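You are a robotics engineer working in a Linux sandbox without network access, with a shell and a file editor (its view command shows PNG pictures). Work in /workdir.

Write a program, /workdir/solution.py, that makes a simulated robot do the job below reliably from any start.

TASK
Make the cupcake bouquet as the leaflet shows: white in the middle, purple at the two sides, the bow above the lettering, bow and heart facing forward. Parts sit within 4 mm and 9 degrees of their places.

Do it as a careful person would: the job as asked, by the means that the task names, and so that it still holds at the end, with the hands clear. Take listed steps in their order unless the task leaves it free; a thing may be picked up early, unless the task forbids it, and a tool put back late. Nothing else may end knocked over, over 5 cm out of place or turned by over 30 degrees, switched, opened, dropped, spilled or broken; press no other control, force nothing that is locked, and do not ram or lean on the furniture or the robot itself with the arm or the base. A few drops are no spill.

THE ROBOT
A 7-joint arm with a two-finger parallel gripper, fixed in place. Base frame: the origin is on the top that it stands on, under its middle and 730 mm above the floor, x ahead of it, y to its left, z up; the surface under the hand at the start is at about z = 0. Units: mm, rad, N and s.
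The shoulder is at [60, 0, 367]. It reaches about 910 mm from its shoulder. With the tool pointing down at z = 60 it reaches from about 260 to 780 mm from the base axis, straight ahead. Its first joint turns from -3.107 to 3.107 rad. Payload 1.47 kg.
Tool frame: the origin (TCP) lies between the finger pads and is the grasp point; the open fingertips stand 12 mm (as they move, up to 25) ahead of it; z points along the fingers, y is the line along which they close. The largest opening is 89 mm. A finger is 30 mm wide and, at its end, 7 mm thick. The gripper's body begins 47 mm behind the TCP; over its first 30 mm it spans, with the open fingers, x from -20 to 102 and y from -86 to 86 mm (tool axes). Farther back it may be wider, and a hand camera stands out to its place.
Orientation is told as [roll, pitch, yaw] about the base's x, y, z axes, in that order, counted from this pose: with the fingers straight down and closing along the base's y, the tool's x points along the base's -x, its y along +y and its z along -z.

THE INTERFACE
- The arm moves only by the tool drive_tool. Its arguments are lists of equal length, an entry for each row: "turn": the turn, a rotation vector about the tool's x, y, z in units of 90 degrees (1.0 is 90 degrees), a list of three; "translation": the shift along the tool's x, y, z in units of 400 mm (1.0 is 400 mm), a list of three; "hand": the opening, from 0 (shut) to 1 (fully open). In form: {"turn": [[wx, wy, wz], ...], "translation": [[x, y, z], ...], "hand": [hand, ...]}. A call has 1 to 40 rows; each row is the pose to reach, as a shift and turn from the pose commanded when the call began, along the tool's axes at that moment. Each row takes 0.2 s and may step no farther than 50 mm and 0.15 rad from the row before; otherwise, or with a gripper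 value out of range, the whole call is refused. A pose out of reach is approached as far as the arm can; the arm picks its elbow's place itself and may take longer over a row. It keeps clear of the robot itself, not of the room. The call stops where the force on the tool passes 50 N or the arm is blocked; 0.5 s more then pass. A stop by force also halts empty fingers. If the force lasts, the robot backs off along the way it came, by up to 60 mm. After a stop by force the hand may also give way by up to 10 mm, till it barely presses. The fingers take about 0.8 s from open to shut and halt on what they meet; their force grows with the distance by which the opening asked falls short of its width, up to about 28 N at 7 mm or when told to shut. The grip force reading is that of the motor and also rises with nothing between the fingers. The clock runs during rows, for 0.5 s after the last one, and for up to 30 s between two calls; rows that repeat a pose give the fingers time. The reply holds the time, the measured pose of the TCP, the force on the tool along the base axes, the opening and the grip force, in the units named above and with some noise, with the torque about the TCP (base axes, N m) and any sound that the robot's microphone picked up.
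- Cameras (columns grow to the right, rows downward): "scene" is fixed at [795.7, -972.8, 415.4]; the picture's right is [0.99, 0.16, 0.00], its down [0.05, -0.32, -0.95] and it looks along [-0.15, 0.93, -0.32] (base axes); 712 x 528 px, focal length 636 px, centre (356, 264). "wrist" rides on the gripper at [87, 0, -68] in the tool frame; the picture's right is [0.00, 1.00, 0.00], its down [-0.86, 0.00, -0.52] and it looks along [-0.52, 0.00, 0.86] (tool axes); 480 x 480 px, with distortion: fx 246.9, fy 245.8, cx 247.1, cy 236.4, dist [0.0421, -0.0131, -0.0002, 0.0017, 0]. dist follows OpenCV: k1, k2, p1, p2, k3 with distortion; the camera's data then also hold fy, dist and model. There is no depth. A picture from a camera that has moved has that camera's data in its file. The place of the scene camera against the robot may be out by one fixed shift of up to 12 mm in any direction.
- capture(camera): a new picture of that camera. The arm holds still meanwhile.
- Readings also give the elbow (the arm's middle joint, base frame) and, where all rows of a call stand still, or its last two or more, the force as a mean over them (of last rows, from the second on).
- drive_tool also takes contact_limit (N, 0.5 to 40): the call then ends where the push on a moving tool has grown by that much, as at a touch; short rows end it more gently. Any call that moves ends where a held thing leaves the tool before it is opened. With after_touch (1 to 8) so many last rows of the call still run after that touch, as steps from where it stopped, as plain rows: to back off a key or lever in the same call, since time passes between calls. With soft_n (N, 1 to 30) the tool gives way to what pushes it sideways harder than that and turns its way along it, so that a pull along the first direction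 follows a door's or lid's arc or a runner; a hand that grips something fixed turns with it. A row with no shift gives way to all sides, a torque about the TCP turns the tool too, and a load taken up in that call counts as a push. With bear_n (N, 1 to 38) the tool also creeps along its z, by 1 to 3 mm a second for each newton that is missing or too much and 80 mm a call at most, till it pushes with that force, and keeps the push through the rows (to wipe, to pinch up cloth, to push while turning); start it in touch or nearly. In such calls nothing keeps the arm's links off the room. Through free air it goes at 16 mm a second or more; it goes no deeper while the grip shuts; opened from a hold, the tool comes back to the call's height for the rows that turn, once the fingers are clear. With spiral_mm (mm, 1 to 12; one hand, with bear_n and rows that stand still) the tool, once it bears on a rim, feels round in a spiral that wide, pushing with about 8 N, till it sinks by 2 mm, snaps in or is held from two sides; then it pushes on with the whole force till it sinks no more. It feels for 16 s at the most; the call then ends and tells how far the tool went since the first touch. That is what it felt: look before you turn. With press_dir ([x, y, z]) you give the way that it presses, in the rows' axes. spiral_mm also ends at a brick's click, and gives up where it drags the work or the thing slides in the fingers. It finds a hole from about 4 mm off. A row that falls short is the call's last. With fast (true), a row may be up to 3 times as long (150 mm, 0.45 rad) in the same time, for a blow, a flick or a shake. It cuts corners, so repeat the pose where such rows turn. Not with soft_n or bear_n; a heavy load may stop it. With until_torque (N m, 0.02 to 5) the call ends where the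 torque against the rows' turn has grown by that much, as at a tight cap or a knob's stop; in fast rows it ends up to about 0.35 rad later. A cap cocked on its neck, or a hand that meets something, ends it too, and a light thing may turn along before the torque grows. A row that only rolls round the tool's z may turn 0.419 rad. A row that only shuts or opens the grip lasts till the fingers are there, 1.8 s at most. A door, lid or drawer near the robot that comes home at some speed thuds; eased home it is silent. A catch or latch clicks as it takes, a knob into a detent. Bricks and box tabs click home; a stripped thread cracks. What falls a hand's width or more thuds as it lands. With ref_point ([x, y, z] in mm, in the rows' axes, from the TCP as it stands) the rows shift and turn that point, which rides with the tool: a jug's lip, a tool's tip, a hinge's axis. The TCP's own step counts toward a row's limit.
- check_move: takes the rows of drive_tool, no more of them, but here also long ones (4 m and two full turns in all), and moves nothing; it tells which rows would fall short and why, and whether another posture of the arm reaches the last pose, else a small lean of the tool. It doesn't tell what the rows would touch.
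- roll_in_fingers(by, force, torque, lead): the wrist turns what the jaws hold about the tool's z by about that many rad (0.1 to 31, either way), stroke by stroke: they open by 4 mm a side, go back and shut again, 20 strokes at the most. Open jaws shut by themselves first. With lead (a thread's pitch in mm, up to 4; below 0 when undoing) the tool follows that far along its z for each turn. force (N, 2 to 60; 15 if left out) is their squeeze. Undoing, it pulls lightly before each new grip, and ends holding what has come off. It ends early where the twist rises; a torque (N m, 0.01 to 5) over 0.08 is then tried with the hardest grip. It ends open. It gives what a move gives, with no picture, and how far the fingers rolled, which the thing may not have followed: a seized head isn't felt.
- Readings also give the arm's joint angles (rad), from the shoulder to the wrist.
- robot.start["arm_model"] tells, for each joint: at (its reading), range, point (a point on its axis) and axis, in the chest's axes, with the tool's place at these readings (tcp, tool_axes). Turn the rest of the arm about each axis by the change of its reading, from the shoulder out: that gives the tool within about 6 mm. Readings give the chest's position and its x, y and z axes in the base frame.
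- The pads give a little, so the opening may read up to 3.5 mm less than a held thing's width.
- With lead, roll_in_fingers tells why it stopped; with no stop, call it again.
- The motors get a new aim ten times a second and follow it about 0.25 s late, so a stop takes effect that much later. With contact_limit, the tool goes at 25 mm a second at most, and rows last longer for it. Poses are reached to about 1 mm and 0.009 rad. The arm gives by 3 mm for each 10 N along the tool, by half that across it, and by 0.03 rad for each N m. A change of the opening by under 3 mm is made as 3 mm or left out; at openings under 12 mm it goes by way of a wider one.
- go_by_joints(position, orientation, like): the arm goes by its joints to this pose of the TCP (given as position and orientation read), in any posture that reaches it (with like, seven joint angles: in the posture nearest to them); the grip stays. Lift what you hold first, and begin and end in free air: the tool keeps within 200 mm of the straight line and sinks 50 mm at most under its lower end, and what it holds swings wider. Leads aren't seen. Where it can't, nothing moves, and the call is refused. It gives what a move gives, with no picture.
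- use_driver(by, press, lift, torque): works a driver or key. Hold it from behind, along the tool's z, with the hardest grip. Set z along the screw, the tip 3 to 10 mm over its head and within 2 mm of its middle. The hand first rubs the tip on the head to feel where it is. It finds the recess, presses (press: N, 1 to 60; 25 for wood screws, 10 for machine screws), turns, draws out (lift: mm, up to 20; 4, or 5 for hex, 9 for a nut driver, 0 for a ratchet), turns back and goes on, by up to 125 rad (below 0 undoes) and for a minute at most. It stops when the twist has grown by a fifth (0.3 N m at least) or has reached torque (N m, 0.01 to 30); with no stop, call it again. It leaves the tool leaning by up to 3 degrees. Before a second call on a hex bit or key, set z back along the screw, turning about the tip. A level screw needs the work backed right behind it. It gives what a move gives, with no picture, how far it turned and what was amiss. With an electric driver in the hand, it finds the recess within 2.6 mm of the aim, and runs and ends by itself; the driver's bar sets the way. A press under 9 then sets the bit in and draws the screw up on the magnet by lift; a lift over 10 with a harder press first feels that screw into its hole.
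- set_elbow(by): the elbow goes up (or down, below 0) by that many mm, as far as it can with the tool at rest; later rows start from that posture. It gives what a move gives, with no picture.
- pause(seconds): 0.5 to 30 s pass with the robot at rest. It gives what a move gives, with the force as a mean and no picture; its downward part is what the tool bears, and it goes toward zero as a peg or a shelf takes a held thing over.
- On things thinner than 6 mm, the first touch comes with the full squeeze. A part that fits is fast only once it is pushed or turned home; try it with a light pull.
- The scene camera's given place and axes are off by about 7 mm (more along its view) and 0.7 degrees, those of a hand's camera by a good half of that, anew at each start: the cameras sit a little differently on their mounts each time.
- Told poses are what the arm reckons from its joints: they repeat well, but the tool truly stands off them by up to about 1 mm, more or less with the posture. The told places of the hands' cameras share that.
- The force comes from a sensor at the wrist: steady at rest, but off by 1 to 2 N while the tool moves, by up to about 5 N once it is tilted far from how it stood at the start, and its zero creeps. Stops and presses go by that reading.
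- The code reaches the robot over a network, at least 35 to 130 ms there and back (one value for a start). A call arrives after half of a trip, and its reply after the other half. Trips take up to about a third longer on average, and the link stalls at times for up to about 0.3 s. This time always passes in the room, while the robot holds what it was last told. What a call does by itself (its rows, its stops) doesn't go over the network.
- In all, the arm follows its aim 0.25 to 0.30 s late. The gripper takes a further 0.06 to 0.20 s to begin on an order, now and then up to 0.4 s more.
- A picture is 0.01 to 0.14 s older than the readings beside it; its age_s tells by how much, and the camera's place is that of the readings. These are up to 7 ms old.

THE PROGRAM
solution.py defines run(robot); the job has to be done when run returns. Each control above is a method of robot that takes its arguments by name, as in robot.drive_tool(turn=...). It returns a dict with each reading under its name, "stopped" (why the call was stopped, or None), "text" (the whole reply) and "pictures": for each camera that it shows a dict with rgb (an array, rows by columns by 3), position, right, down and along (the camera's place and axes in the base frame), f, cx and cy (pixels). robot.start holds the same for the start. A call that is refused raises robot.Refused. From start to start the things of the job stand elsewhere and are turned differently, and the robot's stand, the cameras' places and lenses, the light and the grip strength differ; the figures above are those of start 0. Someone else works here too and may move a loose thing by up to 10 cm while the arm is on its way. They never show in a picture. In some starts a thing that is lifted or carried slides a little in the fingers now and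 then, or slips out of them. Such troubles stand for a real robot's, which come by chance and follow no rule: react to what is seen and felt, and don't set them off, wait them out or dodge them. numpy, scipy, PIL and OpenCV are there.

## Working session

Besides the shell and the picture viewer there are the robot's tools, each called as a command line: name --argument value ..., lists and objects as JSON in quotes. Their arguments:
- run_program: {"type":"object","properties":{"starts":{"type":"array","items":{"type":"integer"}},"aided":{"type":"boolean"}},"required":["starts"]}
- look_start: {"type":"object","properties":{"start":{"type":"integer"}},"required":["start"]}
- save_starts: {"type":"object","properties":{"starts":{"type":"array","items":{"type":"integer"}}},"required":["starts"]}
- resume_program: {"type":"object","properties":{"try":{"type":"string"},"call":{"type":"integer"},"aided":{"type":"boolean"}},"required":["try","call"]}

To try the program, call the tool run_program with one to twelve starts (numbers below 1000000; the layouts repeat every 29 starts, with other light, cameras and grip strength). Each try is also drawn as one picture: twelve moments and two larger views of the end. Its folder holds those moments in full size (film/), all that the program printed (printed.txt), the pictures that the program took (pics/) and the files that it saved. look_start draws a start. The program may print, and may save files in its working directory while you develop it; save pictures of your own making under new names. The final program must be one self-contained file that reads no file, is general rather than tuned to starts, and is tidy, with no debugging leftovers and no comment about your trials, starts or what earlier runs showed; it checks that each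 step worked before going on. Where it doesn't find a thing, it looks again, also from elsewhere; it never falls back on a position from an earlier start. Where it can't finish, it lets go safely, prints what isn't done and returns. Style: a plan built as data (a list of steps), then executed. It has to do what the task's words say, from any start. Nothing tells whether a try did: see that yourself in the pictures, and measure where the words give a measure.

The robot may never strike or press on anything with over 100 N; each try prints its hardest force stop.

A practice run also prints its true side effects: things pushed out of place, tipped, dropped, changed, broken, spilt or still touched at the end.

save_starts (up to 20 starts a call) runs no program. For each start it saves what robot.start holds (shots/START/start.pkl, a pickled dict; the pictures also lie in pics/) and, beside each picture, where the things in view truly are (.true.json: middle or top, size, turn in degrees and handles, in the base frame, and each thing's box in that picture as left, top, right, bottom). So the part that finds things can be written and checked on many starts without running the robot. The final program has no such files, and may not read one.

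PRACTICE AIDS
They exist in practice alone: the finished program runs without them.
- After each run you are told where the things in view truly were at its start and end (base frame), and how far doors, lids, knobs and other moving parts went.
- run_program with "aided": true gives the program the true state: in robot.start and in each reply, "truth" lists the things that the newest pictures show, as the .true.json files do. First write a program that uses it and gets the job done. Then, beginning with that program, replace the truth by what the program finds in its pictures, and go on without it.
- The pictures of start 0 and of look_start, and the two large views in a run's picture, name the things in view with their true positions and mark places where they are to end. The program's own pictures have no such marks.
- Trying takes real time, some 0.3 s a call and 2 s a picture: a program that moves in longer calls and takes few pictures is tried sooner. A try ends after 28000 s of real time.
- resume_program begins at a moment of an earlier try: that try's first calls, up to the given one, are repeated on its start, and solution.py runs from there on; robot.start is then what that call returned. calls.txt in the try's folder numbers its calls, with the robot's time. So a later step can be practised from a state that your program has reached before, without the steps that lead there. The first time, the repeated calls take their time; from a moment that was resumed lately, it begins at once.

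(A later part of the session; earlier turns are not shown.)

run_program --starts '[0,2,4,8,10,13,16,18,20,25]' --aided true

```text
start 0: the program ran to its end; ended at 82 s after 58 calls; force stops 0; side effects: none; picture: runs/008_start0/film.png
truly, at the start (base frame, mm): bouquet pot middle [533.0, -34.0, 59.0], turned -42.0 degrees; green stem cup middle [156.0, 225.0, 27.0], turned -65.0 degrees; green stem cup middle [195.0, 69.0, 19.0], turned 160.0 degrees; green stem cup middle [329.0, 173.0, 29.0], turned -45.0 degrees; green stem cup middle [264.0, 7.0, 19.0], turned 113.0 degrees; green stem cup middle [355.0, -27.0, 15.0], turned 151.0 degrees; green stem cup middle [601.0, 147.0, 19.0], turned 73.0 degrees; green stem cup middle [378.0, 124.0, 29.0], turned -45.0 degrees; white rose cupcake middle [616.0, -304.0, 28.0], turned -149.0 degrees; purple rose cupcake middle [760.0, -113.0, 24.0], turned 64.0 degrees; pink rose cupcake middle [580.0, -243.0, 28.0], turned -55.0 degrees; pink rose cupcake middle [792.0, -420.0, 26.0], turned -169.0 degrees; purple rose cupcake middle [650.0, -174.0, 28.0], turned 1.0 degrees; pink rose cupcake middle [652.0, -364.0, 28.0], turned 86.0 degrees; pink rose cupcake middle [680.0, -266.0, 28.0], turned 133.0 degrees; pink bow pick middle [279.0, 223.0, 55.0], turned -45.0 degrees
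truly, at the end (base frame, mm): bouquet pot middle [533.0, -34.0, 59.0], turned -42.0 degrees; green stem cup middle [156.0, 225.0, 27.0], turned -65.0 degrees; green stem cup middle [195.0, 69.0, 19.0], turned 160.0 degrees; green stem cup middle [329.0, 173.0, 29.0], turned -45.0 degrees; green stem cup middle [264.0, 7.0, 19.0], turned 113.0 degrees; green stem cup middle [355.0, -27.0, 15.0], turned 151.0 degrees; green stem cup middle [601.0, 147.0, 19.0], turned 73.0 degrees; green stem cup middle [378.0, 124.0, 29.0], turned -45.0 degrees; white rose cupcake middle [616.0, -304.0, 28.0], turned -149.0 degrees; purple rose cupcake middle [760.0, -113.0, 24.0], turned 64.0 degrees; pink rose cupcake middle [580.0, -243.0, 28.0], turned -55.0 degrees; pink rose cupcake middle [792.0, -420.0, 26.0], turned -169.0 degrees; purple rose cupcake middle [650.0, -174.0, 28.0], turned 1.0 degrees; pink rose cupcake middle [652.0, -364.0, 28.0], turned 86.0 degrees; pink rose cupcake middle [680.0, -266.0, 28.0], turned 133.0 degrees; pink bow pick middle [279.0, 223.0, 55.0], turned -45.0 degrees
real 53.42190980911255

start 2: the program ran to its end; ended at 73 s after 54 calls; force stops 0; side effects: none; picture: runs/008_start2/film.png
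truly, at the start (base frame, mm): bouquet pot middle [382.0, -235.0, 59.0], turned 3.0 degrees; green stem cup middle [830.0, -281.0, 27.0], turned -180.0 degrees; green stem cup middle [720.0, -234.0, 20.0], turned -59.0 degrees; green stem cup middle [562.0, -514.0, 19.0], turned -9.0 degrees; green stem cup middle [637.0, -256.0, 29.0], turned 174.0 degrees; green stem cup middle [536.0, -207.0, 19.0], turned -38.0 degrees; green stem cup middle [560.0, -322.0, 29.0], turned 174.0 degrees; green stem cup middle [569.0, -435.0, 19.0], turned 156.0 degrees; white rose cupcake middle [125.0, -209.0, 28.0], turned 112.0 degrees; purple rose cupcake middle [28.0, -427.0, 24.0], turned -106.0 degrees; pink rose cupcake middle [190.0, -183.0, 28.0], turned -154.0 degrees; pink rose cupcake middle [-5.0, -262.0, 28.0], turned -107.0 degrees; purple rose cupcake middle [218.0, -251.0, 28.0], turned -60.0 degrees; pink rose cupcake middle [60.0, -236.0, 28.0], turned -13.0 degrees; pink rose cupcake middle [153.0, -278.0, 28.0], turned 34.0 degrees; pink bow pick middle [769.0, -344.0, 55.0], turned 174.0 degrees
truly, at the end (base frame, mm): bouquet pot middle [395.0, -332.0, 59.0], turned 4.0 degrees; green stem cup middle [830.0, -281.0, 27.0], turned -180.0 degrees; green stem cup middle [720.0, -234.0, 20.0], turned -59.0 degrees; green stem cup middle [562.0, -514.0, 19.0], turned -9.0 degrees; green stem cup middle [637.0, -256.0, 29.0], turned 174.0 degrees; green stem cup middle [536.0, -207.0, 19.0], turned -38.0 degrees; green stem cup middle [560.0, -322.0, 29.0], turned 174.0 degrees; green stem cup middle [569.0, -435.0, 19.0], turned 156.0 degrees; white rose cupcake middle [125.0, -209.0, 28.0], turned 112.0 degrees; purple rose cupcake middle [28.0, -427.0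, 24.0], turned -106.0 degrees; pink rose cupcake middle [190.0, -183.0, 28.0], turned -154.0 degrees; pink rose cupcake middle [-5.0, -262.0, 28.0], turned -107.0 degrees; purple rose cupcake middle [218.0, -251.0, 28.0], turned -60.0 degrees; pink rose cupcake middle [60.0, -236.0, 28.0], turned -13.0 degrees; pink rose cupcake middle [153.0, -278.0, 28.0], turned 34.0 degrees; pink bow pick middle [769.0, -344.0, 55.0], turned 174.0 degrees
skip pot
real 47.22825264930725

start 4: the program ran to its end; ended at 77 s after 58 calls; force stops 0; side effects: none; picture: runs/008_start4/film.png
truly, at the start (base frame, mm): bouquet pot middle [317.0, 241.0, 59.0], turned -79.0 degrees; green stem cup middle [158.0, 710.0, 27.0], turned 109.0 degrees; green stem cup middle [109.0, 639.0, 20.0], turned -135.0 degrees; green stem cup middle [196.0, 551.0, 29.0], turned -105.0 degrees; green stem cup middle [91.0, 546.0, 27.0], turned -34.0 degrees; green stem cup middle [160.0, 274.0, 19.0], turned 88.0 degrees; green stem cup middle [349.0, 466.0, 19.0], turned -129.0 degrees; white rose cupcake middle [190.0, -7.0, 28.0], turned -177.0 degrees; purple rose cupcake middle [267.0, -73.0, 28.0], turned -130.0 degrees; pink rose cupcake middle [251.0, -165.0, 28.0], turned -91.0 degrees; purple rose cupcake middle [261.0, 66.0, 28.0], turned 11.0 degrees; pink rose cupcake middle [193.0, -77.0, 28.0], turned 58.0 degrees; pink rose cupcake middle [264.0, -4.0, 28.0], turned 105.0 degrees; pink bow pick middle [214.0, 619.0, 55.0], turned -105.0 degrees; red heart pick middle [234.0, 691.0, 76.0], turned -105.0 degrees; leaflet middle [534.0, -119.0, 133.0], turned -74.0 degrees
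truly, at the end (base frame, mm): bouquet pot middle [317.0, 241.0, 59.0], turned -79.0 degrees; green stem cup middle [158.0, 710.0, 27.0], turned 109.0 degrees; green stem cup middle [109.0, 639.0, 20.0], turned -135.0 degrees; green stem cup middle [196.0, 551.0, 29.0], turned -105.0 degrees; green stem cup middle [91.0, 546.0, 27.0], turned -34.0 degrees; green stem cup middle [160.0, 274.0, 19.0], turned 88.0 degrees; green stem cup middle [349.0, 466.0, 19.0], turned -129.0 degrees; white rose cupcake middle [190.0, -7.0, 28.0], turned -177.0 degrees; purple rose cupcake middle [267.0, -73.0, 28.0], turned -130.0 degrees; pink rose cupcake middle [66.0, 247.0, 24.0], turned 154.0 degrees; pink rose cupcake middle [251.0, -165.0, 28.0], turned -91.0 degrees; purple rose cupcake middle [261.0, 66.0, 28.0], turned 11.0 degrees; pink rose cupcake middle [193.0, -77.0, 28.0], turned 58.0 degrees; pink rose cupcake middle [264.0, -4.0, 28.0], turned 105.0 degrees; pink bow pick middle [214.0, 619.0, 55.0], turned -105.0 degrees; red heart pick middle [234.0, 691.0, 76.0], turned -105.0 degrees
skip pot
skip white rose cupcake
real 47.097403049468994

start 8: the program ran to its end; ended at 71 s after 50 calls; force stops 0; side effects: none; picture: runs/008_start8/film.png
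truly, at the start (base frame, mm): bouquet pot middle [403.0, 106.0, 59.0], turned 82.0 degrees; green stem cup middle [307.0, 569.0, 27.0], turned -34.0 degrees; green stem cup middle [98.0, 359.0, 19.0], turned 149.0 degrees; green stem cup middle [404.0, 443.0, 29.0], turned -83.0 degrees; green stem cup middle [339.0, 365.0, 29.0], turned -83.0 degrees; green stem cup middle [250.0, 180.0, 19.0], turned -118.0 degrees; green stem cup middle [420.0, 304.0, 29.0], turned -83.0 degrees; green stem cup middle [412.0, 374.0, 29.0], turned -83.0 degrees; white rose cupcake middle [183.0, -107.0, 28.0], turned 179.0 degrees; purple rose cupcake middle [509.0, -223.0, 24.0], turned 129.0 degrees; pink rose cupcake middle [184.0, -37.0, 28.0], turned -87.0 degrees; pink rose cupcake middle [181.0, -247.0, 28.0], turned -40.0 degrees; purple rose cupcake middle [258.0, -38.0, 28.0], turned 7.0 degrees; pink rose cupcake middle [182.0, -177.0, 28.0], turned 54.0 degrees; pink rose cupcake middle [438.0, -84.0, 24.0], turned 175.0 degrees; pink bow pick middle [395.0, 513.0, 55.0], turned -83.0 degrees
truly, at the end (base frame, mm): bouquet pot middle [403.0, 106.0, 59.0], turned 82.0 degrees; green stem cup middle [307.0, 569.0, 27.0], turned -34.0 degrees; green stem cup middle [98.0, 359.0, 19.0], turned 149.0 degrees; green stem cup middle [404.0, 443.0, 29.0], turned -83.0 degrees; green stem cup middle [339.0, 365.0, 29.0], turned -83.0 degrees; green stem cup middle [250.0, 180.0, 19.0], turned -118.0 degrees; green stem cup middle [420.0, 304.0, 29.0], turned -83.0 degrees; green stem cup middle [412.0, 374.0, 29.0], turned -83.0 degrees; white rose cupcake middle [183.0, -107.0, 28.0], turned 179.0 degrees; purple rose cupcake middle [509.0, -223.0, 24.0], turned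 129.0 degrees; pink rose cupcake middle [184.0, -37.0, 28.0], turned -87.0 degrees; pink rose cupcake middle [181.0, -247.0, 28.0], turned -40.0 degrees; purple rose cupcake middle [258.0, -38.0, 28.0], turned 7.0 degrees; pink rose cupcake middle [182.0, -177.0, 28.0], turned 54.0 degrees; pink rose cupcake middle [438.0, -84.0, 24.0], turned 175.0 degrees; pink bow pick middle [395.0, 513.0, 55.0], turned -83.0 degrees
skip pink rose cupcake
real 43.30957865715027

start 10: the program ran to its end; ended at 85 s after 58 calls; force stops 0; side effects: none; picture: runs/008_start10/film.png
truly, at the start (base frame, mm): bouquet pot middle [466.0, -189.0, 59.0], turned 176.0 degrees; green stem cup middle [701.0, -86.0, 19.0], turned 19.0 degrees; green stem cup middle [740.0, -181.0, 29.0], turned -180.0 degrees; green stem cup middle [740.0, -255.0, 29.0], turned -180.0 degrees; green stem cup middle [670.0, -181.0, 29.0], turned -180.0 degrees; green stem cup middle [600.0, -181.0, 29.0], turned -180.0 degrees; green stem cup middle [600.0, -255.0, 29.0], turned -180.0 degrees; green stem cup middle [559.0, -353.0, 19.0], turned 117.0 degrees; white rose cupcake middle [194.0, -248.0, 28.0], turned 63.0 degrees; purple rose cupcake middle [98.0, -283.0, 28.0], turned 110.0 degrees; pink rose cupcake middle [376.0, -43.0, 24.0], turned 7.0 degrees; pink rose cupcake middle [69.0, -185.0, 28.0], turned -156.0 degrees; purple rose cupcake middle [222.0, -346.0, 28.0], turned -109.0 degrees; pink rose cupcake middle [131.0, -217.0, 28.0], turned -62.0 degrees; pink rose cupcake middle [160.0, -314.0, 28.0], turned -15.0 degrees; pink bow pick middle [810.0, -255.0, 55.0], turned -180.0 degrees
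truly, at the end (base frame, mm): bouquet pot middle [466.0, -189.0, 59.0], turned 176.0 degrees; green stem cup middle [701.0, -86.0, 19.0], turned 19.0 degrees; green stem cup middle [740.0, -181.0, 29.0], turned -180.0 degrees; green stem cup middle [740.0, -255.0, 29.0], turned -180.0 degrees; green stem cup middle [670.0, -181.0, 29.0], turned -180.0 degrees; green stem cup middle [600.0, -181.0, 29.0], turned -180.0 degrees; green stem cup middle [600.0, -255.0, 29.0], turned -180.0 degrees; green stem cup middle [559.0, -353.0, 19.0], turned 117.0 degrees; white rose cupcake middle [194.0, -248.0, 28.0], turned 63.0 degrees; purple rose cupcake middle [98.0, -283.0, 28.0], turned 110.0 degrees; pink rose cupcake middle [376.0, -43.0, 24.0], turned 7.0 degrees; pink rose cupcake middle [69.0, -185.0, 28.0], turned -156.0 degrees; purple rose cupcake middle [222.0, -346.0, 28.0], turned -109.0 degrees; pink rose cupcake middle [131.0, -217.0, 28.0], turned -62.0 degrees; pink rose cupcake middle [160.0, -314.0, 28.0], turned -15.0 degrees; pink bow pick middle [810.0, -255.0, 55.0], turned -180.0 degrees
real 52.55384159088135

start 13: the program ran to its end; ended at 104 s after 74 calls; force stops 0; side effects: none; picture: runs/008_start13/film.png
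truly, at the start (base frame, mm): bouquet pot middle [355.0, -318.0, 59.0], turned 101.0 degrees; green stem cup middle [680.0, -64.0, 19.0], turned 159.0 degrees; green stem cup middle [658.0, -134.0, 16.0], turned 120.0 degrees; green stem cup middle [636.0, -391.0, 19.0], turned -72.0 degrees; green stem cup middle [570.0, -181.0, 29.0], turned -180.0 degrees; green stem cup middle [500.0, -181.0, 29.0], turned -180.0 degrees; green stem cup middle [451.0, -485.0, 19.0], turned 45.0 degrees; green stem cup middle [612.0, -255.0, 23.0], turned -95.0 degrees; white rose cupcake middle [89.0, -254.0, 28.0], turned 78.0 degrees; purple rose cupcake middle [5.0, -311.0, 28.0], turned 125.0 degrees; pink rose cupcake middle [326.0, -108.0, 24.0], turned -157.0 degrees; pink rose cupcake middle [-48.0, -224.0, 28.0], turned -141.0 degrees; purple rose cupcake middle [147.0, -360.0, 28.0], turned -66.0 degrees; pink rose cupcake middle [21.0, -239.0, 28.0], turned -47.0 degrees; pink rose cupcake middle [73.0, -326.0, 28.0], turned 0.0 degrees; pink bow pick middle [710.0, -255.0, 55.0], turned -180.0 degrees
truly, at the end (base frame, mm): bouquet pot middle [355.0, -318.0, 59.0], turned 101.0 degrees; green stem cup middle [680.0, -64.0, 19.0], turned 159.0 degrees; green stem cup middle [658.0, -134.0, 16.0], turned 120.0 degrees; green stem cup middle [636.0, -391.0, 19.0], turned -72.0 degrees; green stem cup middle [570.0, -181.0, 29.0], turned -180.0 degrees; green stem cup middle [500.0, -181.0, 29.0], turned -180.0 degrees; green stem cup middle [451.0, -485.0, 19.0], turned 45.0 degrees; green stem cup middle [612.0, -255.0, 23.0], turned -95.0 degrees; white rose cupcake middle [89.0, -254.0, 28.0], turned 78.0 degrees; purple rose cupcake middle [5.0, -311.0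, 28.0], turned 125.0 degrees; pink rose cupcake middle [326.0, -108.0, 24.0], turned -157.0 degrees; pink rose cupcake middle [-48.0, -224.0, 28.0], turned -141.0 degrees; purple rose cupcake middle [147.0, -360.0, 28.0], turned -66.0 degrees; pink rose cupcake middle [21.0, -239.0, 28.0], turned -47.0 degrees; pink rose cupcake middle [73.0, -326.0, 28.0], turned 0.0 degrees; pink bow pick middle [710.0, -255.0, 55.0], turned -180.0 degrees
real 62.20267415046692

start 16: the program ran to its end; ended at 96 s after 70 calls; force stops 0; side effects: none; picture: runs/008_start16/film.png
truly, at the start (base frame, mm): bouquet pot middle [288.0, -364.0, 59.0], turned -3.0 degrees; green stem cup middle [680.0, -155.0, 20.0], turned 8.0 degrees; green stem cup middle [586.0, -78.0, 19.0], turned -94.0 degrees; green stem cup middle [589.0, -267.0, 29.0], turned -179.0 degrees; green stem cup middle [577.0, -165.0, 20.0], turned -40.0 degrees; green stem cup middle [488.0, -81.0, 19.0], turned -60.0 degrees; green stem cup middle [422.0, -261.0, 20.0], turned -170.0 degrees; green stem cup middle [519.0, -269.0, 29.0], turned -179.0 degrees; white rose cupcake middle [70.0, -186.0, 28.0], turned 90.0 degrees; purple rose cupcake middle [16.0, -359.0, 24.0], turned -67.0 degrees; pink rose cupcake middle [308.0, -181.0, 24.0], turned -63.0 degrees; pink rose cupcake middle [-70.0, -186.0, 28.0], turned -129.0 degrees; purple rose cupcake middle [140.0, -260.0, 28.0], turned -82.0 degrees; pink rose cupcake middle [0.0, -186.0, 28.0], turned -35.0 degrees; pink rose cupcake middle [70.0, -260.0, 28.0], turned 12.0 degrees; pink bow pick middle [659.0, -265.0, 55.0], turned -179.0 degrees
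truly, at the end (base frame, mm): bouquet pot middle [288.0, -364.0, 59.0], turned -3.0 degrees; green stem cup middle [680.0, -155.0, 20.0], turned 8.0 degrees; green stem cup middle [586.0, -78.0, 19.0], turned -94.0 degrees; green stem cup middle [589.0, -267.0, 29.0], turned -179.0 degrees; green stem cup middle [577.0, -165.0, 20.0], turned -40.0 degrees; green stem cup middle [488.0, -81.0, 19.0], turned -60.0 degrees; green stem cup middle [422.0, -261.0, 20.0], turned -170.0 degrees; green stem cup middle [519.0, -269.0, 29.0], turned -179.0 degrees; white rose cupcake middle [70.0, -186.0, 28.0], turned 90.0 degrees; purple rose cupcake middle [16.0, -359.0, 24.0], turned -67.0 degrees; pink rose cupcake middle [308.0, -181.0, 24.0], turned -63.0 degrees; pink rose cupcake middle [-70.0, -186.0, 28.0], turned -129.0 degrees; purple rose cupcake middle [140.0, -260.0, 28.0], turned -82.0 degrees; pink rose cupcake middle [0.0, -186.0, 28.0], turned -35.0 degrees; pink rose cupcake middle [70.0, -260.0, 28.0], turned 12.0 degrees; pink bow pick middle [659.0, -265.0, 55.0], turned -179.0 degrees
real 60.25830936431885

start 18: the program ran to its end; ended at 95 s after 66 calls; force stops 0; side effects: none; picture: runs/008_start18/film.png
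truly, at the start (base frame, mm): bouquet pot middle [351.0, -438.0, 59.0], turned -83.0 degrees; green stem cup middle [797.0, -230.0, 27.0], turned 172.0 degrees; green stem cup middle [722.0, -264.0, 23.0], turned 92.0 degrees; green stem cup middle [665.0, -309.0, 29.0], turned -177.0 degrees; green stem cup middle [591.0, -239.0, 29.0], turned -177.0 degrees; green stem cup middle [521.0, -243.0, 29.0], turned -177.0 degrees; green stem cup middle [501.0, -410.0, 19.0], turned -78.0 degrees; green stem cup middle [562.0, -313.0, 27.0], turned 172.0 degrees; white rose cupcake middle [116.0, -212.0, 28.0], turned 80.0 degrees; purple rose cupcake middle [23.0, -325.0, 26.0], turned 96.0 degrees; pink rose cupcake middle [185.0, -224.0, 28.0], turned 174.0 degrees; pink rose cupcake middle [-22.0, -189.0, 28.0], turned -139.0 degrees; purple rose cupcake middle [173.0, -297.0, 28.0], turned -92.0 degrees; pink rose cupcake middle [47.0, -201.0, 28.0], turned -45.0 degrees; pink rose cupcake middle [136.0, -411.0, 24.0], turned -147.0 degrees; pink bow pick middle [734.0, -305.0, 55.0], turned -177.0 degrees
truly, at the end (base frame, mm): bouquet pot middle [351.0, -438.0, 59.0], turned -83.0 degrees; green stem cup middle [797.0, -230.0, 27.0], turned 172.0 degrees; green stem cup middle [722.0, -264.0, 23.0], turned 92.0 degrees; green stem cup middle [665.0, -309.0, 29.0], turned -177.0 degrees; green stem cup middle [591.0, -239.0, 29.0], turned -177.0 degrees; green stem cup middle [521.0, -243.0, 29.0], turned -177.0 degrees; green stem cup middle [501.0, -410.0, 19.0], turned -78.0 degrees; green stem cup middle [562.0, -313.0, 27.0], turned 172.0 degrees; white rose cupcake middle [116.0, -212.0, 28.0], turned 80.0 degrees; purple rose cupcake middle [23.0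, -325.0, 26.0], turned 96.0 degrees; pink rose cupcake middle [185.0, -224.0, 28.0], turned 174.0 degrees; pink rose cupcake middle [-22.0, -189.0, 28.0], turned -139.0 degrees; purple rose cupcake middle [173.0, -297.0, 28.0], turned -92.0 degrees; pink rose cupcake middle [47.0, -201.0, 28.0], turned -45.0 degrees; pink rose cupcake middle [136.0, -411.0, 24.0], turned -147.0 degrees; pink bow pick middle [734.0, -305.0, 55.0], turned -177.0 degrees
pot None [-0.61  0.01 -0.41  2.3   0.24  0.48 -0.37] [-0.953, 0.012, -0.07, 2.297, 0.225, 0.483, -0.361]
real 55.93014860153198

start 20: the program ran to its end; ended at 94 s after 70 calls; force stops 0; side effects: none; picture: runs/008_start20/film.png
truly, at the start (base frame, mm): bouquet pot middle [397.0, -415.0, 59.0], turned 174.0 degrees; green stem cup middle [706.0, -145.0, 19.0], turned 74.0 degrees; green stem cup middle [690.0, -281.0, 29.0], turned -180.0 degrees; green stem cup middle [690.0, -355.0, 29.0], turned -180.0 degrees; green stem cup middle [620.0, -281.0, 29.0], turned -180.0 degrees; green stem cup middle [550.0, -281.0, 29.0], turned -180.0 degrees; green stem cup middle [565.0, -448.0, 19.0], turned 165.0 degrees; green stem cup middle [590.0, -545.0, 19.0], turned 88.0 degrees; white rose cupcake middle [125.0, -267.0, 28.0], turned 98.0 degrees; purple rose cupcake middle [124.0, -494.0, 24.0], turned -72.0 degrees; pink rose cupcake middle [194.0, -257.0, 28.0], turned -168.0 degrees; pink rose cupcake middle [-50.0, -343.0, 27.0], turned 100.0 degrees; purple rose cupcake middle [204.0, -330.0, 28.0], turned -74.0 degrees; pink rose cupcake middle [55.0, -277.0, 28.0], turned -27.0 degrees; pink rose cupcake middle [221.0, -517.0, 24.0], turned 120.0 degrees; pink bow pick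 middle [760.0, -355.0, 55.0], turned -180.0 degrees
truly, at the end (base frame, mm): bouquet pot middle [397.0, -415.0, 59.0], turned 174.0 degrees; green stem cup middle [706.0, -145.0, 19.0], turned 74.0 degrees; green stem cup middle [690.0, -281.0, 29.0], turned -180.0 degrees; green stem cup middle [690.0, -355.0, 29.0], turned -180.0 degrees; green stem cup middle [620.0, -281.0, 29.0], turned -180.0 degrees; green stem cup middle [550.0, -281.0, 29.0], turned -180.0 degrees; green stem cup middle [565.0, -448.0, 19.0], turned 165.0 degrees; green stem cup middle [590.0, -545.0, 19.0], turned 88.0 degrees; white rose cupcake middle [125.0, -267.0, 28.0], turned 98.0 degrees; purple rose cupcake middle [124.0, -494.0, 24.0], turned -72.0 degrees; pink rose cupcake middle [194.0, -257.0, 28.0], turned -168.0 degrees; pink rose cupcake middle [-50.0, -343.0, 27.0], turned 100.0 degrees; purple rose cupcake middle [204.0, -330.0, 28.0], turned -74.0 degrees; pink rose cupcake middle [55.0, -277.0, 28.0], turned -27.0 degrees; pink rose cupcake middle [221.0, -517.0, 24.0], turned 120.0 degrees; pink bow pick middle [760.0, -355.0, 55.0], turned -180.0 degrees
real 57.4183087348938

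start 25: the program ran to its end; ended at 81 s after 58 calls; force stops 0; side effects: none; picture: runs/008_start25/film.png
truly, at the start (base frame, mm): bouquet pot middle [297.0, -334.0, 59.0], turned -179.0 degrees; green stem cup middle [284.0, 151.0, 27.0], turned -6.0 degrees; green stem cup middle [196.0, 68.0, 19.0], turned 2.0 degrees; green stem cup middle [396.0, 27.0, 29.0], turned -79.0 degrees; green stem cup middle [110.0, -159.0, 19.0], turned 45.0 degrees; green stem cup middle [194.0, -172.0, 19.0], turned -3.0 degrees; green stem cup middle [458.0, -253.0, 19.0], turned 76.0 degrees; green stem cup middle [409.0, -42.0, 29.0], turned -79.0 degrees; white rose cupcake middle [208.0, -537.0, 28.0], turned 169.0 degrees; purple rose cupcake middle [384.0, -603.0, 24.0], turned -96.0 degrees; pink rose cupcake middle [221.0, -469.0, 28.0], turned -97.0 degrees; pink rose cupcake middle [217.0, -730.0, 26.0], turned 79.0 degrees; purple rose cupcake middle [383.0, -520.0, 24.0], turned -90.0 degrees; pink rose cupcake middle [194.0, -606.0, 28.0], turned 44.0 degrees; pink rose cupcake middle [280.0, -552.0, 28.0], turned 91.0 degrees; pink bow pick middle [383.0, 96.0, 55.0], turned -79.0 degrees
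truly, at the end (base frame, mm): bouquet pot middle [297.0, -334.0, 59.0], turned -179.0 degrees; green stem cup middle [284.0, 151.0, 27.0], turned -6.0 degrees; green stem cup middle [196.0, 68.0, 19.0], turned 2.0 degrees; green stem cup middle [396.0, 27.0, 29.0], turned -79.0 degrees; green stem cup middle [110.0, -159.0, 19.0], turned 45.0 degrees; green stem cup middle [194.0, -172.0, 19.0], turned -3.0 degrees; green stem cup middle [458.0, -253.0, 19.0], turned 76.0 degrees; green stem cup middle [409.0, -42.0, 29.0], turned -79.0 degrees; white rose cupcake middle [208.0, -537.0, 28.0], turned 169.0 degrees; purple rose cupcake middle [384.0, -603.0, 24.0], turned -96.0 degrees; pink rose cupcake middle [221.0, -469.0, 28.0], turned -97.0 degrees; pink rose cupcake middle [217.0, -730.0, 26.0], turned 79.0 degrees; purple rose cupcake middle [383.0, -520.0, 24.0], turned -90.0 degrees; pink rose cupcake middle [194.0, -606.0, 28.0], turned 44.0 degrees; pink rose cupcake middle [280.0, -552.0, 28.0], turned 91.0 degrees; pink bow pick middle [383.0, 96.0, 55.0], turned -79.0 degrees
real 49.50137162208557
```

```bash
cd /workdir && ls -la . src dev && cat src/10_geometry.py src/20_kinematics.py
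```

```text
.:
total 60
drwxr-xr-x  9 agent agent  4096 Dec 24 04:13 .
drwxr-xr-x 22 root  root   4096 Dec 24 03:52 ..
drwxr-xr-x  2 agent agent  4096 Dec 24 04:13 dev
-rw-r--r--  1 agent agent  1093 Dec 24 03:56 mont.py
drwxr-xr-x  2 agent agent  4096 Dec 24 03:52 pics
drwxr-xr-x 18 agent agent  4096 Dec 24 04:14 runs
drwxr-xr-x 31 agent agent  4096 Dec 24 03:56 shots
-rw-r--r--  1 agent agent 12409 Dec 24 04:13 solution.py
drwxr-xr-x  2 agent agent  4096 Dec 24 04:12 src
drwxr-xr-x  3 agent agent  4096 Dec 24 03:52 start0
drwxr-xr-x  2 agent agent  4096 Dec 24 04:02 v

dev:
total 72
drwxr-xr-x 2 agent agent 4096 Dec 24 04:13 .
drwxr-xr-x 9 agent agent 4096 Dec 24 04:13 ..
-rw-r--r-- 1 agent agent 2256 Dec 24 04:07 base0.py
-rw-r--r-- 1 agent agent 2343 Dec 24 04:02 cam0.py
-rw-r--r-- 1 agent agent 1097 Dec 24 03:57 e1.py
-rw-r--r-- 1 agent agent 1134 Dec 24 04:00 e2.py
-rw-r--r-- 1 agent agent 2367 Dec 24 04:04 e3.py
-rw-r--r-- 1 agent agent 2038 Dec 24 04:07 e4.py
-rw-r--r-- 1 agent agent 3882 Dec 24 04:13 e5.py
-rw-r--r-- 1 agent agent  814 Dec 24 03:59 k.py
-rw-r--r-- 1 agent agent 2817 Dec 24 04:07 kin0.py
-rw-r--r-- 1 agent agent  907 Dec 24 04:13 load.py
-rw-r--r-- 1 agent agent 1497 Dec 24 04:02 m1.py
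-rw-r--r-- 1 agent agent 1981 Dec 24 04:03 m2.py
-rw-r--r-- 1 agent agent 1337 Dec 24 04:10 m3.py
-rw-r--r-- 1 agent agent  653 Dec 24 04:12 rec.py
-rw-r--r-- 1 agent agent  928 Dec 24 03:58 sheet.py
-rw-r--r-- 1 agent agent  756 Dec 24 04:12 world0.py

src:
total 20
drwxr-xr-x 2 agent agent 4096 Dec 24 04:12 .
drwxr-xr-x 9 agent agent 4096 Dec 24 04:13 ..
-rw-r--r-- 1 agent agent 2284 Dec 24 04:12 10_geometry.py
-rw-r--r-- 1 agent agent 4834 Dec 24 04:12 20_kinematics.py
"""Builds the cupcake bouquet: seven stem cups, seven cupcakes, then the heart and the bow.

Everything is found with the wrist camera, by fitting shape models to the edges in its pictures.
Grips and paths are chosen with a model of the arm and of what stands on the table.
Lengths are in mm, angles in rad, forces in N.
"""
import itertools
import math
from collections import namedtuple

import cv2
import numpy as np
from scipy.optimize import least_squares
from scipy.spatial.transform import Rotation


# ---------------------------------------------------------------- poses (4 x 4 matrices)

X, Y, Z = np.eye(3)
DEG = math.pi / 180


def unit(v):
    v = np.asarray(v, float)
    return v / (np.linalg.norm(v, axis=-1, keepdims=True) + 1e-12)


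def wrap(angle):
    return (angle + math.pi) % (2 * math.pi) - math.pi


def around(count):
    return np.arange(count) * 2 * math.pi / count


def about(axis, angle):
    """Rotation matrices about coordinate axis 0, 1 or 2."""
    angle = np.asarray(angle, float)
    i, j = (axis + 1) % 3, (axis + 2) % 3
    m = np.zeros(angle.shape + (3, 3))
    m[..., axis, axis] = 1
    m[..., i, i] = m[..., j, j] = np.cos(angle)
    m[..., j, i] = np.sin(angle)
    m[..., i, j] = -m[..., j, i]
    return m


def pose(place=(0, 0, 0), axes=np.eye(3)):
    place = np.asarray(place, float)
    t = np.zeros(np.broadcast_shapes(place.shape[:-1], axes.shape[:-2]) + (4, 4))
    t[..., :3, :3], t[..., :3, 3], t[..., 3, 3] = axes, place, 1
    return t


def turn(axis, angle):
    return pose(axes=about(axis, angle))


def twist(vector):
    """The pose given by a shift and a rotation vector."""
    return pose(vector[:3], Rotation.from_rotvec(vector[3:6]).as_matrix())


def untwist(t):
    return np.r_[t[:3, 3], Rotation.from_matrix(t[:3, :3]).as_rotvec()]


def axes_along(z, x_hint):
    z = unit(z)
    x = unit(x_hint - z * (x_hint @ z))
    return np.c_[x, np.cross(z, x), z]


def apply(t, points):
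    return np.asarray(points, float) @ t[:3, :3].T + t[:3, 3]


def angle_between(a, b):
    return math.acos(np.clip(unit(a) @ unit(b), -1, 1))


def apart(a, b):
    """Distance and angle between two poses."""
    step = untwist(inv(a) @ b)
    return norm(step[:3]), norm(step[3:])


inv, norm = np.linalg.inv, np.linalg.norm


# ---------------------------------------------------------------- the arm's shape

SHOULDER = np.array([60.0, 0, 367])
UPPER_ARM = np.array([52.5, 0, 293])
FOREARM = np.array([-77.5, 0, 342.5])
WRIST_TO_TCP = np.array([-76.0, 0, 246.8])
FLANGE_AXES = np.diag([-1.0, -1, 1])
DOWN_AXES = np.diag([-1.0, 1, -1])
JOINT_MIN = np.array([-3.054, -2.024, -3.054, 0.4, -3.054, -1.658, -3.054])  # 0.4: elbow straight
JOINT_MAX = np.array([3.054, 2.059, 3.054, 3.159, 3.054, 3.106, 3.054])
FULL_OPENING = 89.0


def forward(q):
    """Tool pose, elbow and wrist for joint angles (..., 7)."""
    q = np.moveaxis(np.asarray(q, float), -1, 0)
    upper = about(2, q[0]) @ about(1, q[1]) @ about(2, q[2])
    fore = upper @ about(1, q[3])
    hand = fore @ about(2, q[4]) @ about(1, q[5])
    elbow = SHOULDER + upper @ UPPER_ARM
    wrist = elbow + fore @ FOREARM
    return pose(wrist + hand @ WRIST_TO_TCP, hand @ about(2, q[6]) @ FLANGE_AXES), elbow, wrist


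def joint_solutions(tools, samples):
    """Postures for tool poses (n, 4, 4), sampled over the last joint, and the pose each is for."""
    index = np.repeat(np.arange(len(tools)), samples)
    q7 = np.tile(np.linspace(-2.95, 2.95, samples), len(tools))
    hand = tools[index, :3, :3] @ FLANGE_AXES @ about(2, -q7)
    reach = np.einsum('nji,nj->ni', hand, tools[index, :3, 3] - SHOULDER) - WRIST_TO_TCP
    a, b = norm(UPPER_ARM), norm(FOREARM)
    with np.errstate(invalid='ignore', divide='ignore'):
        bend = np.arccos(((reach ** 2).sum(1) - a * a - b * b) / (2 * a * b))
        q4 = angle_between(UPPER_ARM, FOREARM) + bend
        span = about(1, -q4) @ UPPER_ARM + FOREARM
        roll = np.arcsin(-reach[:, 1] / span[:, 0])
    ok = np.isfinite(roll)
    index, q7, hand, reach, q4, span, roll = (v[ok] for v in (index, q7, hand, reach, q4, span, roll))
    found = []
    for q5 in (roll, wrap(math.pi - roll)):
        q6 = wrap(np.arctan2(span[:, 0] * np.cos(q5), span[:, 2]) - np.arctan2(reach[:, 0], reach[:, 2]))
        m = hand @ about(1, -q6) @ about(2, -q5) @ about(1, -q4)
        for s in (1, -1):
            found.append(np.c_[np.arctan2(s * m[:, 1, 2], s * m[:, 0, 2]),
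                               s * np.arccos(np.clip(m[:, 2, 2], -1, 1)),
                               np.arctan2(s * m[:, 2, 1], -s * m[:, 2, 0]), q4, q5, q6, q7])
    q, index = np.vstack(found), np.tile(index, 4)
    ok = (joint_room(q) > 0.08).all(1)
    return q[ok], index[ok]


def joint_room(q):
    return np.minimum(q - JOINT_MIN, JOINT_MAX - q)


def awkwardness(q):
    """Low with the elbow up and every joint far from its ends."""
    cramped = (np.maximum(0, 1 - joint_room(q) / 0.45) ** 2).sum(-1)
    return 1.5 * q[..., 2] ** 2 + 0.15 * q[..., 4] ** 2 + 0.03 * q[..., 6] ** 2 + 4 * cramped


def postures(tools, near=None, samples=90):
    """The best posture for each tool pose, if asked close to a given one; NaN where there is none."""
    tools = np.asarray(tools)
    q, index = joint_solutions(tools, samples)
    cost = awkwardness(q)
    if near is not None:
        cost = 0.1 * cost + ((q - np.broadcast_to(near, (len(tools), 7))[index]) ** 2).sum(1)
    order = np.lexsort((cost, index))
    solved, first = np.unique(index[order], return_index=True)
    best = np.full((len(tools), 7), np.nan)
    best[solved] = q[order[first]]
    return best


def fingertip(opening):
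    """How far ahead of the TCP the fingertips stand: they swing on links 55 mm long."""
    return math.sqrt(55 ** 2 - (opening / 2 - 9) ** 2) - 30


def hand_balls(opening):
    """Balls (x, y, z, radius) that fill the fingers, the gripper and its camera, in tool axes."""
    half, tip = opening / 2, fingertip(opening)
    finger = [(x, half + 3.5, tip - back, 3.8) for x in (-11.5, -4, 4, 11.5) for back in (3.5, 10)]
    finger += [(x, half + 6.5, tip - back, 7.5) for x in (-8, 8) for back in (19, 31)]
    finger += [(x, half + 11, tip - 46, 11) for x in (-5, 5)]
    finger += [(0, half + 21, tip - 64, 12), (0, half + 32, tip - 85, 11)]
    side = finger + [(0, 31, -68, 24), (0, 40, -58, 14), (0, 22, -100, 31), (0, 15, -135, 37)]
    middle = [(0, 0, -68, 24), (-38, 0, -100, 22), (-38, 0, -120, 22), (93, 0, -78, 23),
              (68, 0, -104, 10), (50, 0, -122, 10), (0, 0, -175, 41), (0, 0, -215, 43), (0, 0, -255, 45)]
    return np.array(side + [(x, -y, z, r) for x, y, z, r in side] + middle, float)


def robot_balls(q, hand):
    """Centres (n, k, 3) and radii (k) of the balls that fill the hand and the arm in postures q."""
    tool, elbow, wrist = forward(q)
    centres = hand[:, :3] @ tool[:, :3, :3].transpose(0, 2, 1) + tool[:, None, :3, 3]
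    share = np.linspace(0, 1, 7)[:, None]
    forearm = elbow[:, None] * (1 - share) + wrist[:, None] * share
    return np.concatenate([centres, forearm], 1), np.r_[hand[:, 3], 62, 62, 58, 55, 52, 52, 55]
```

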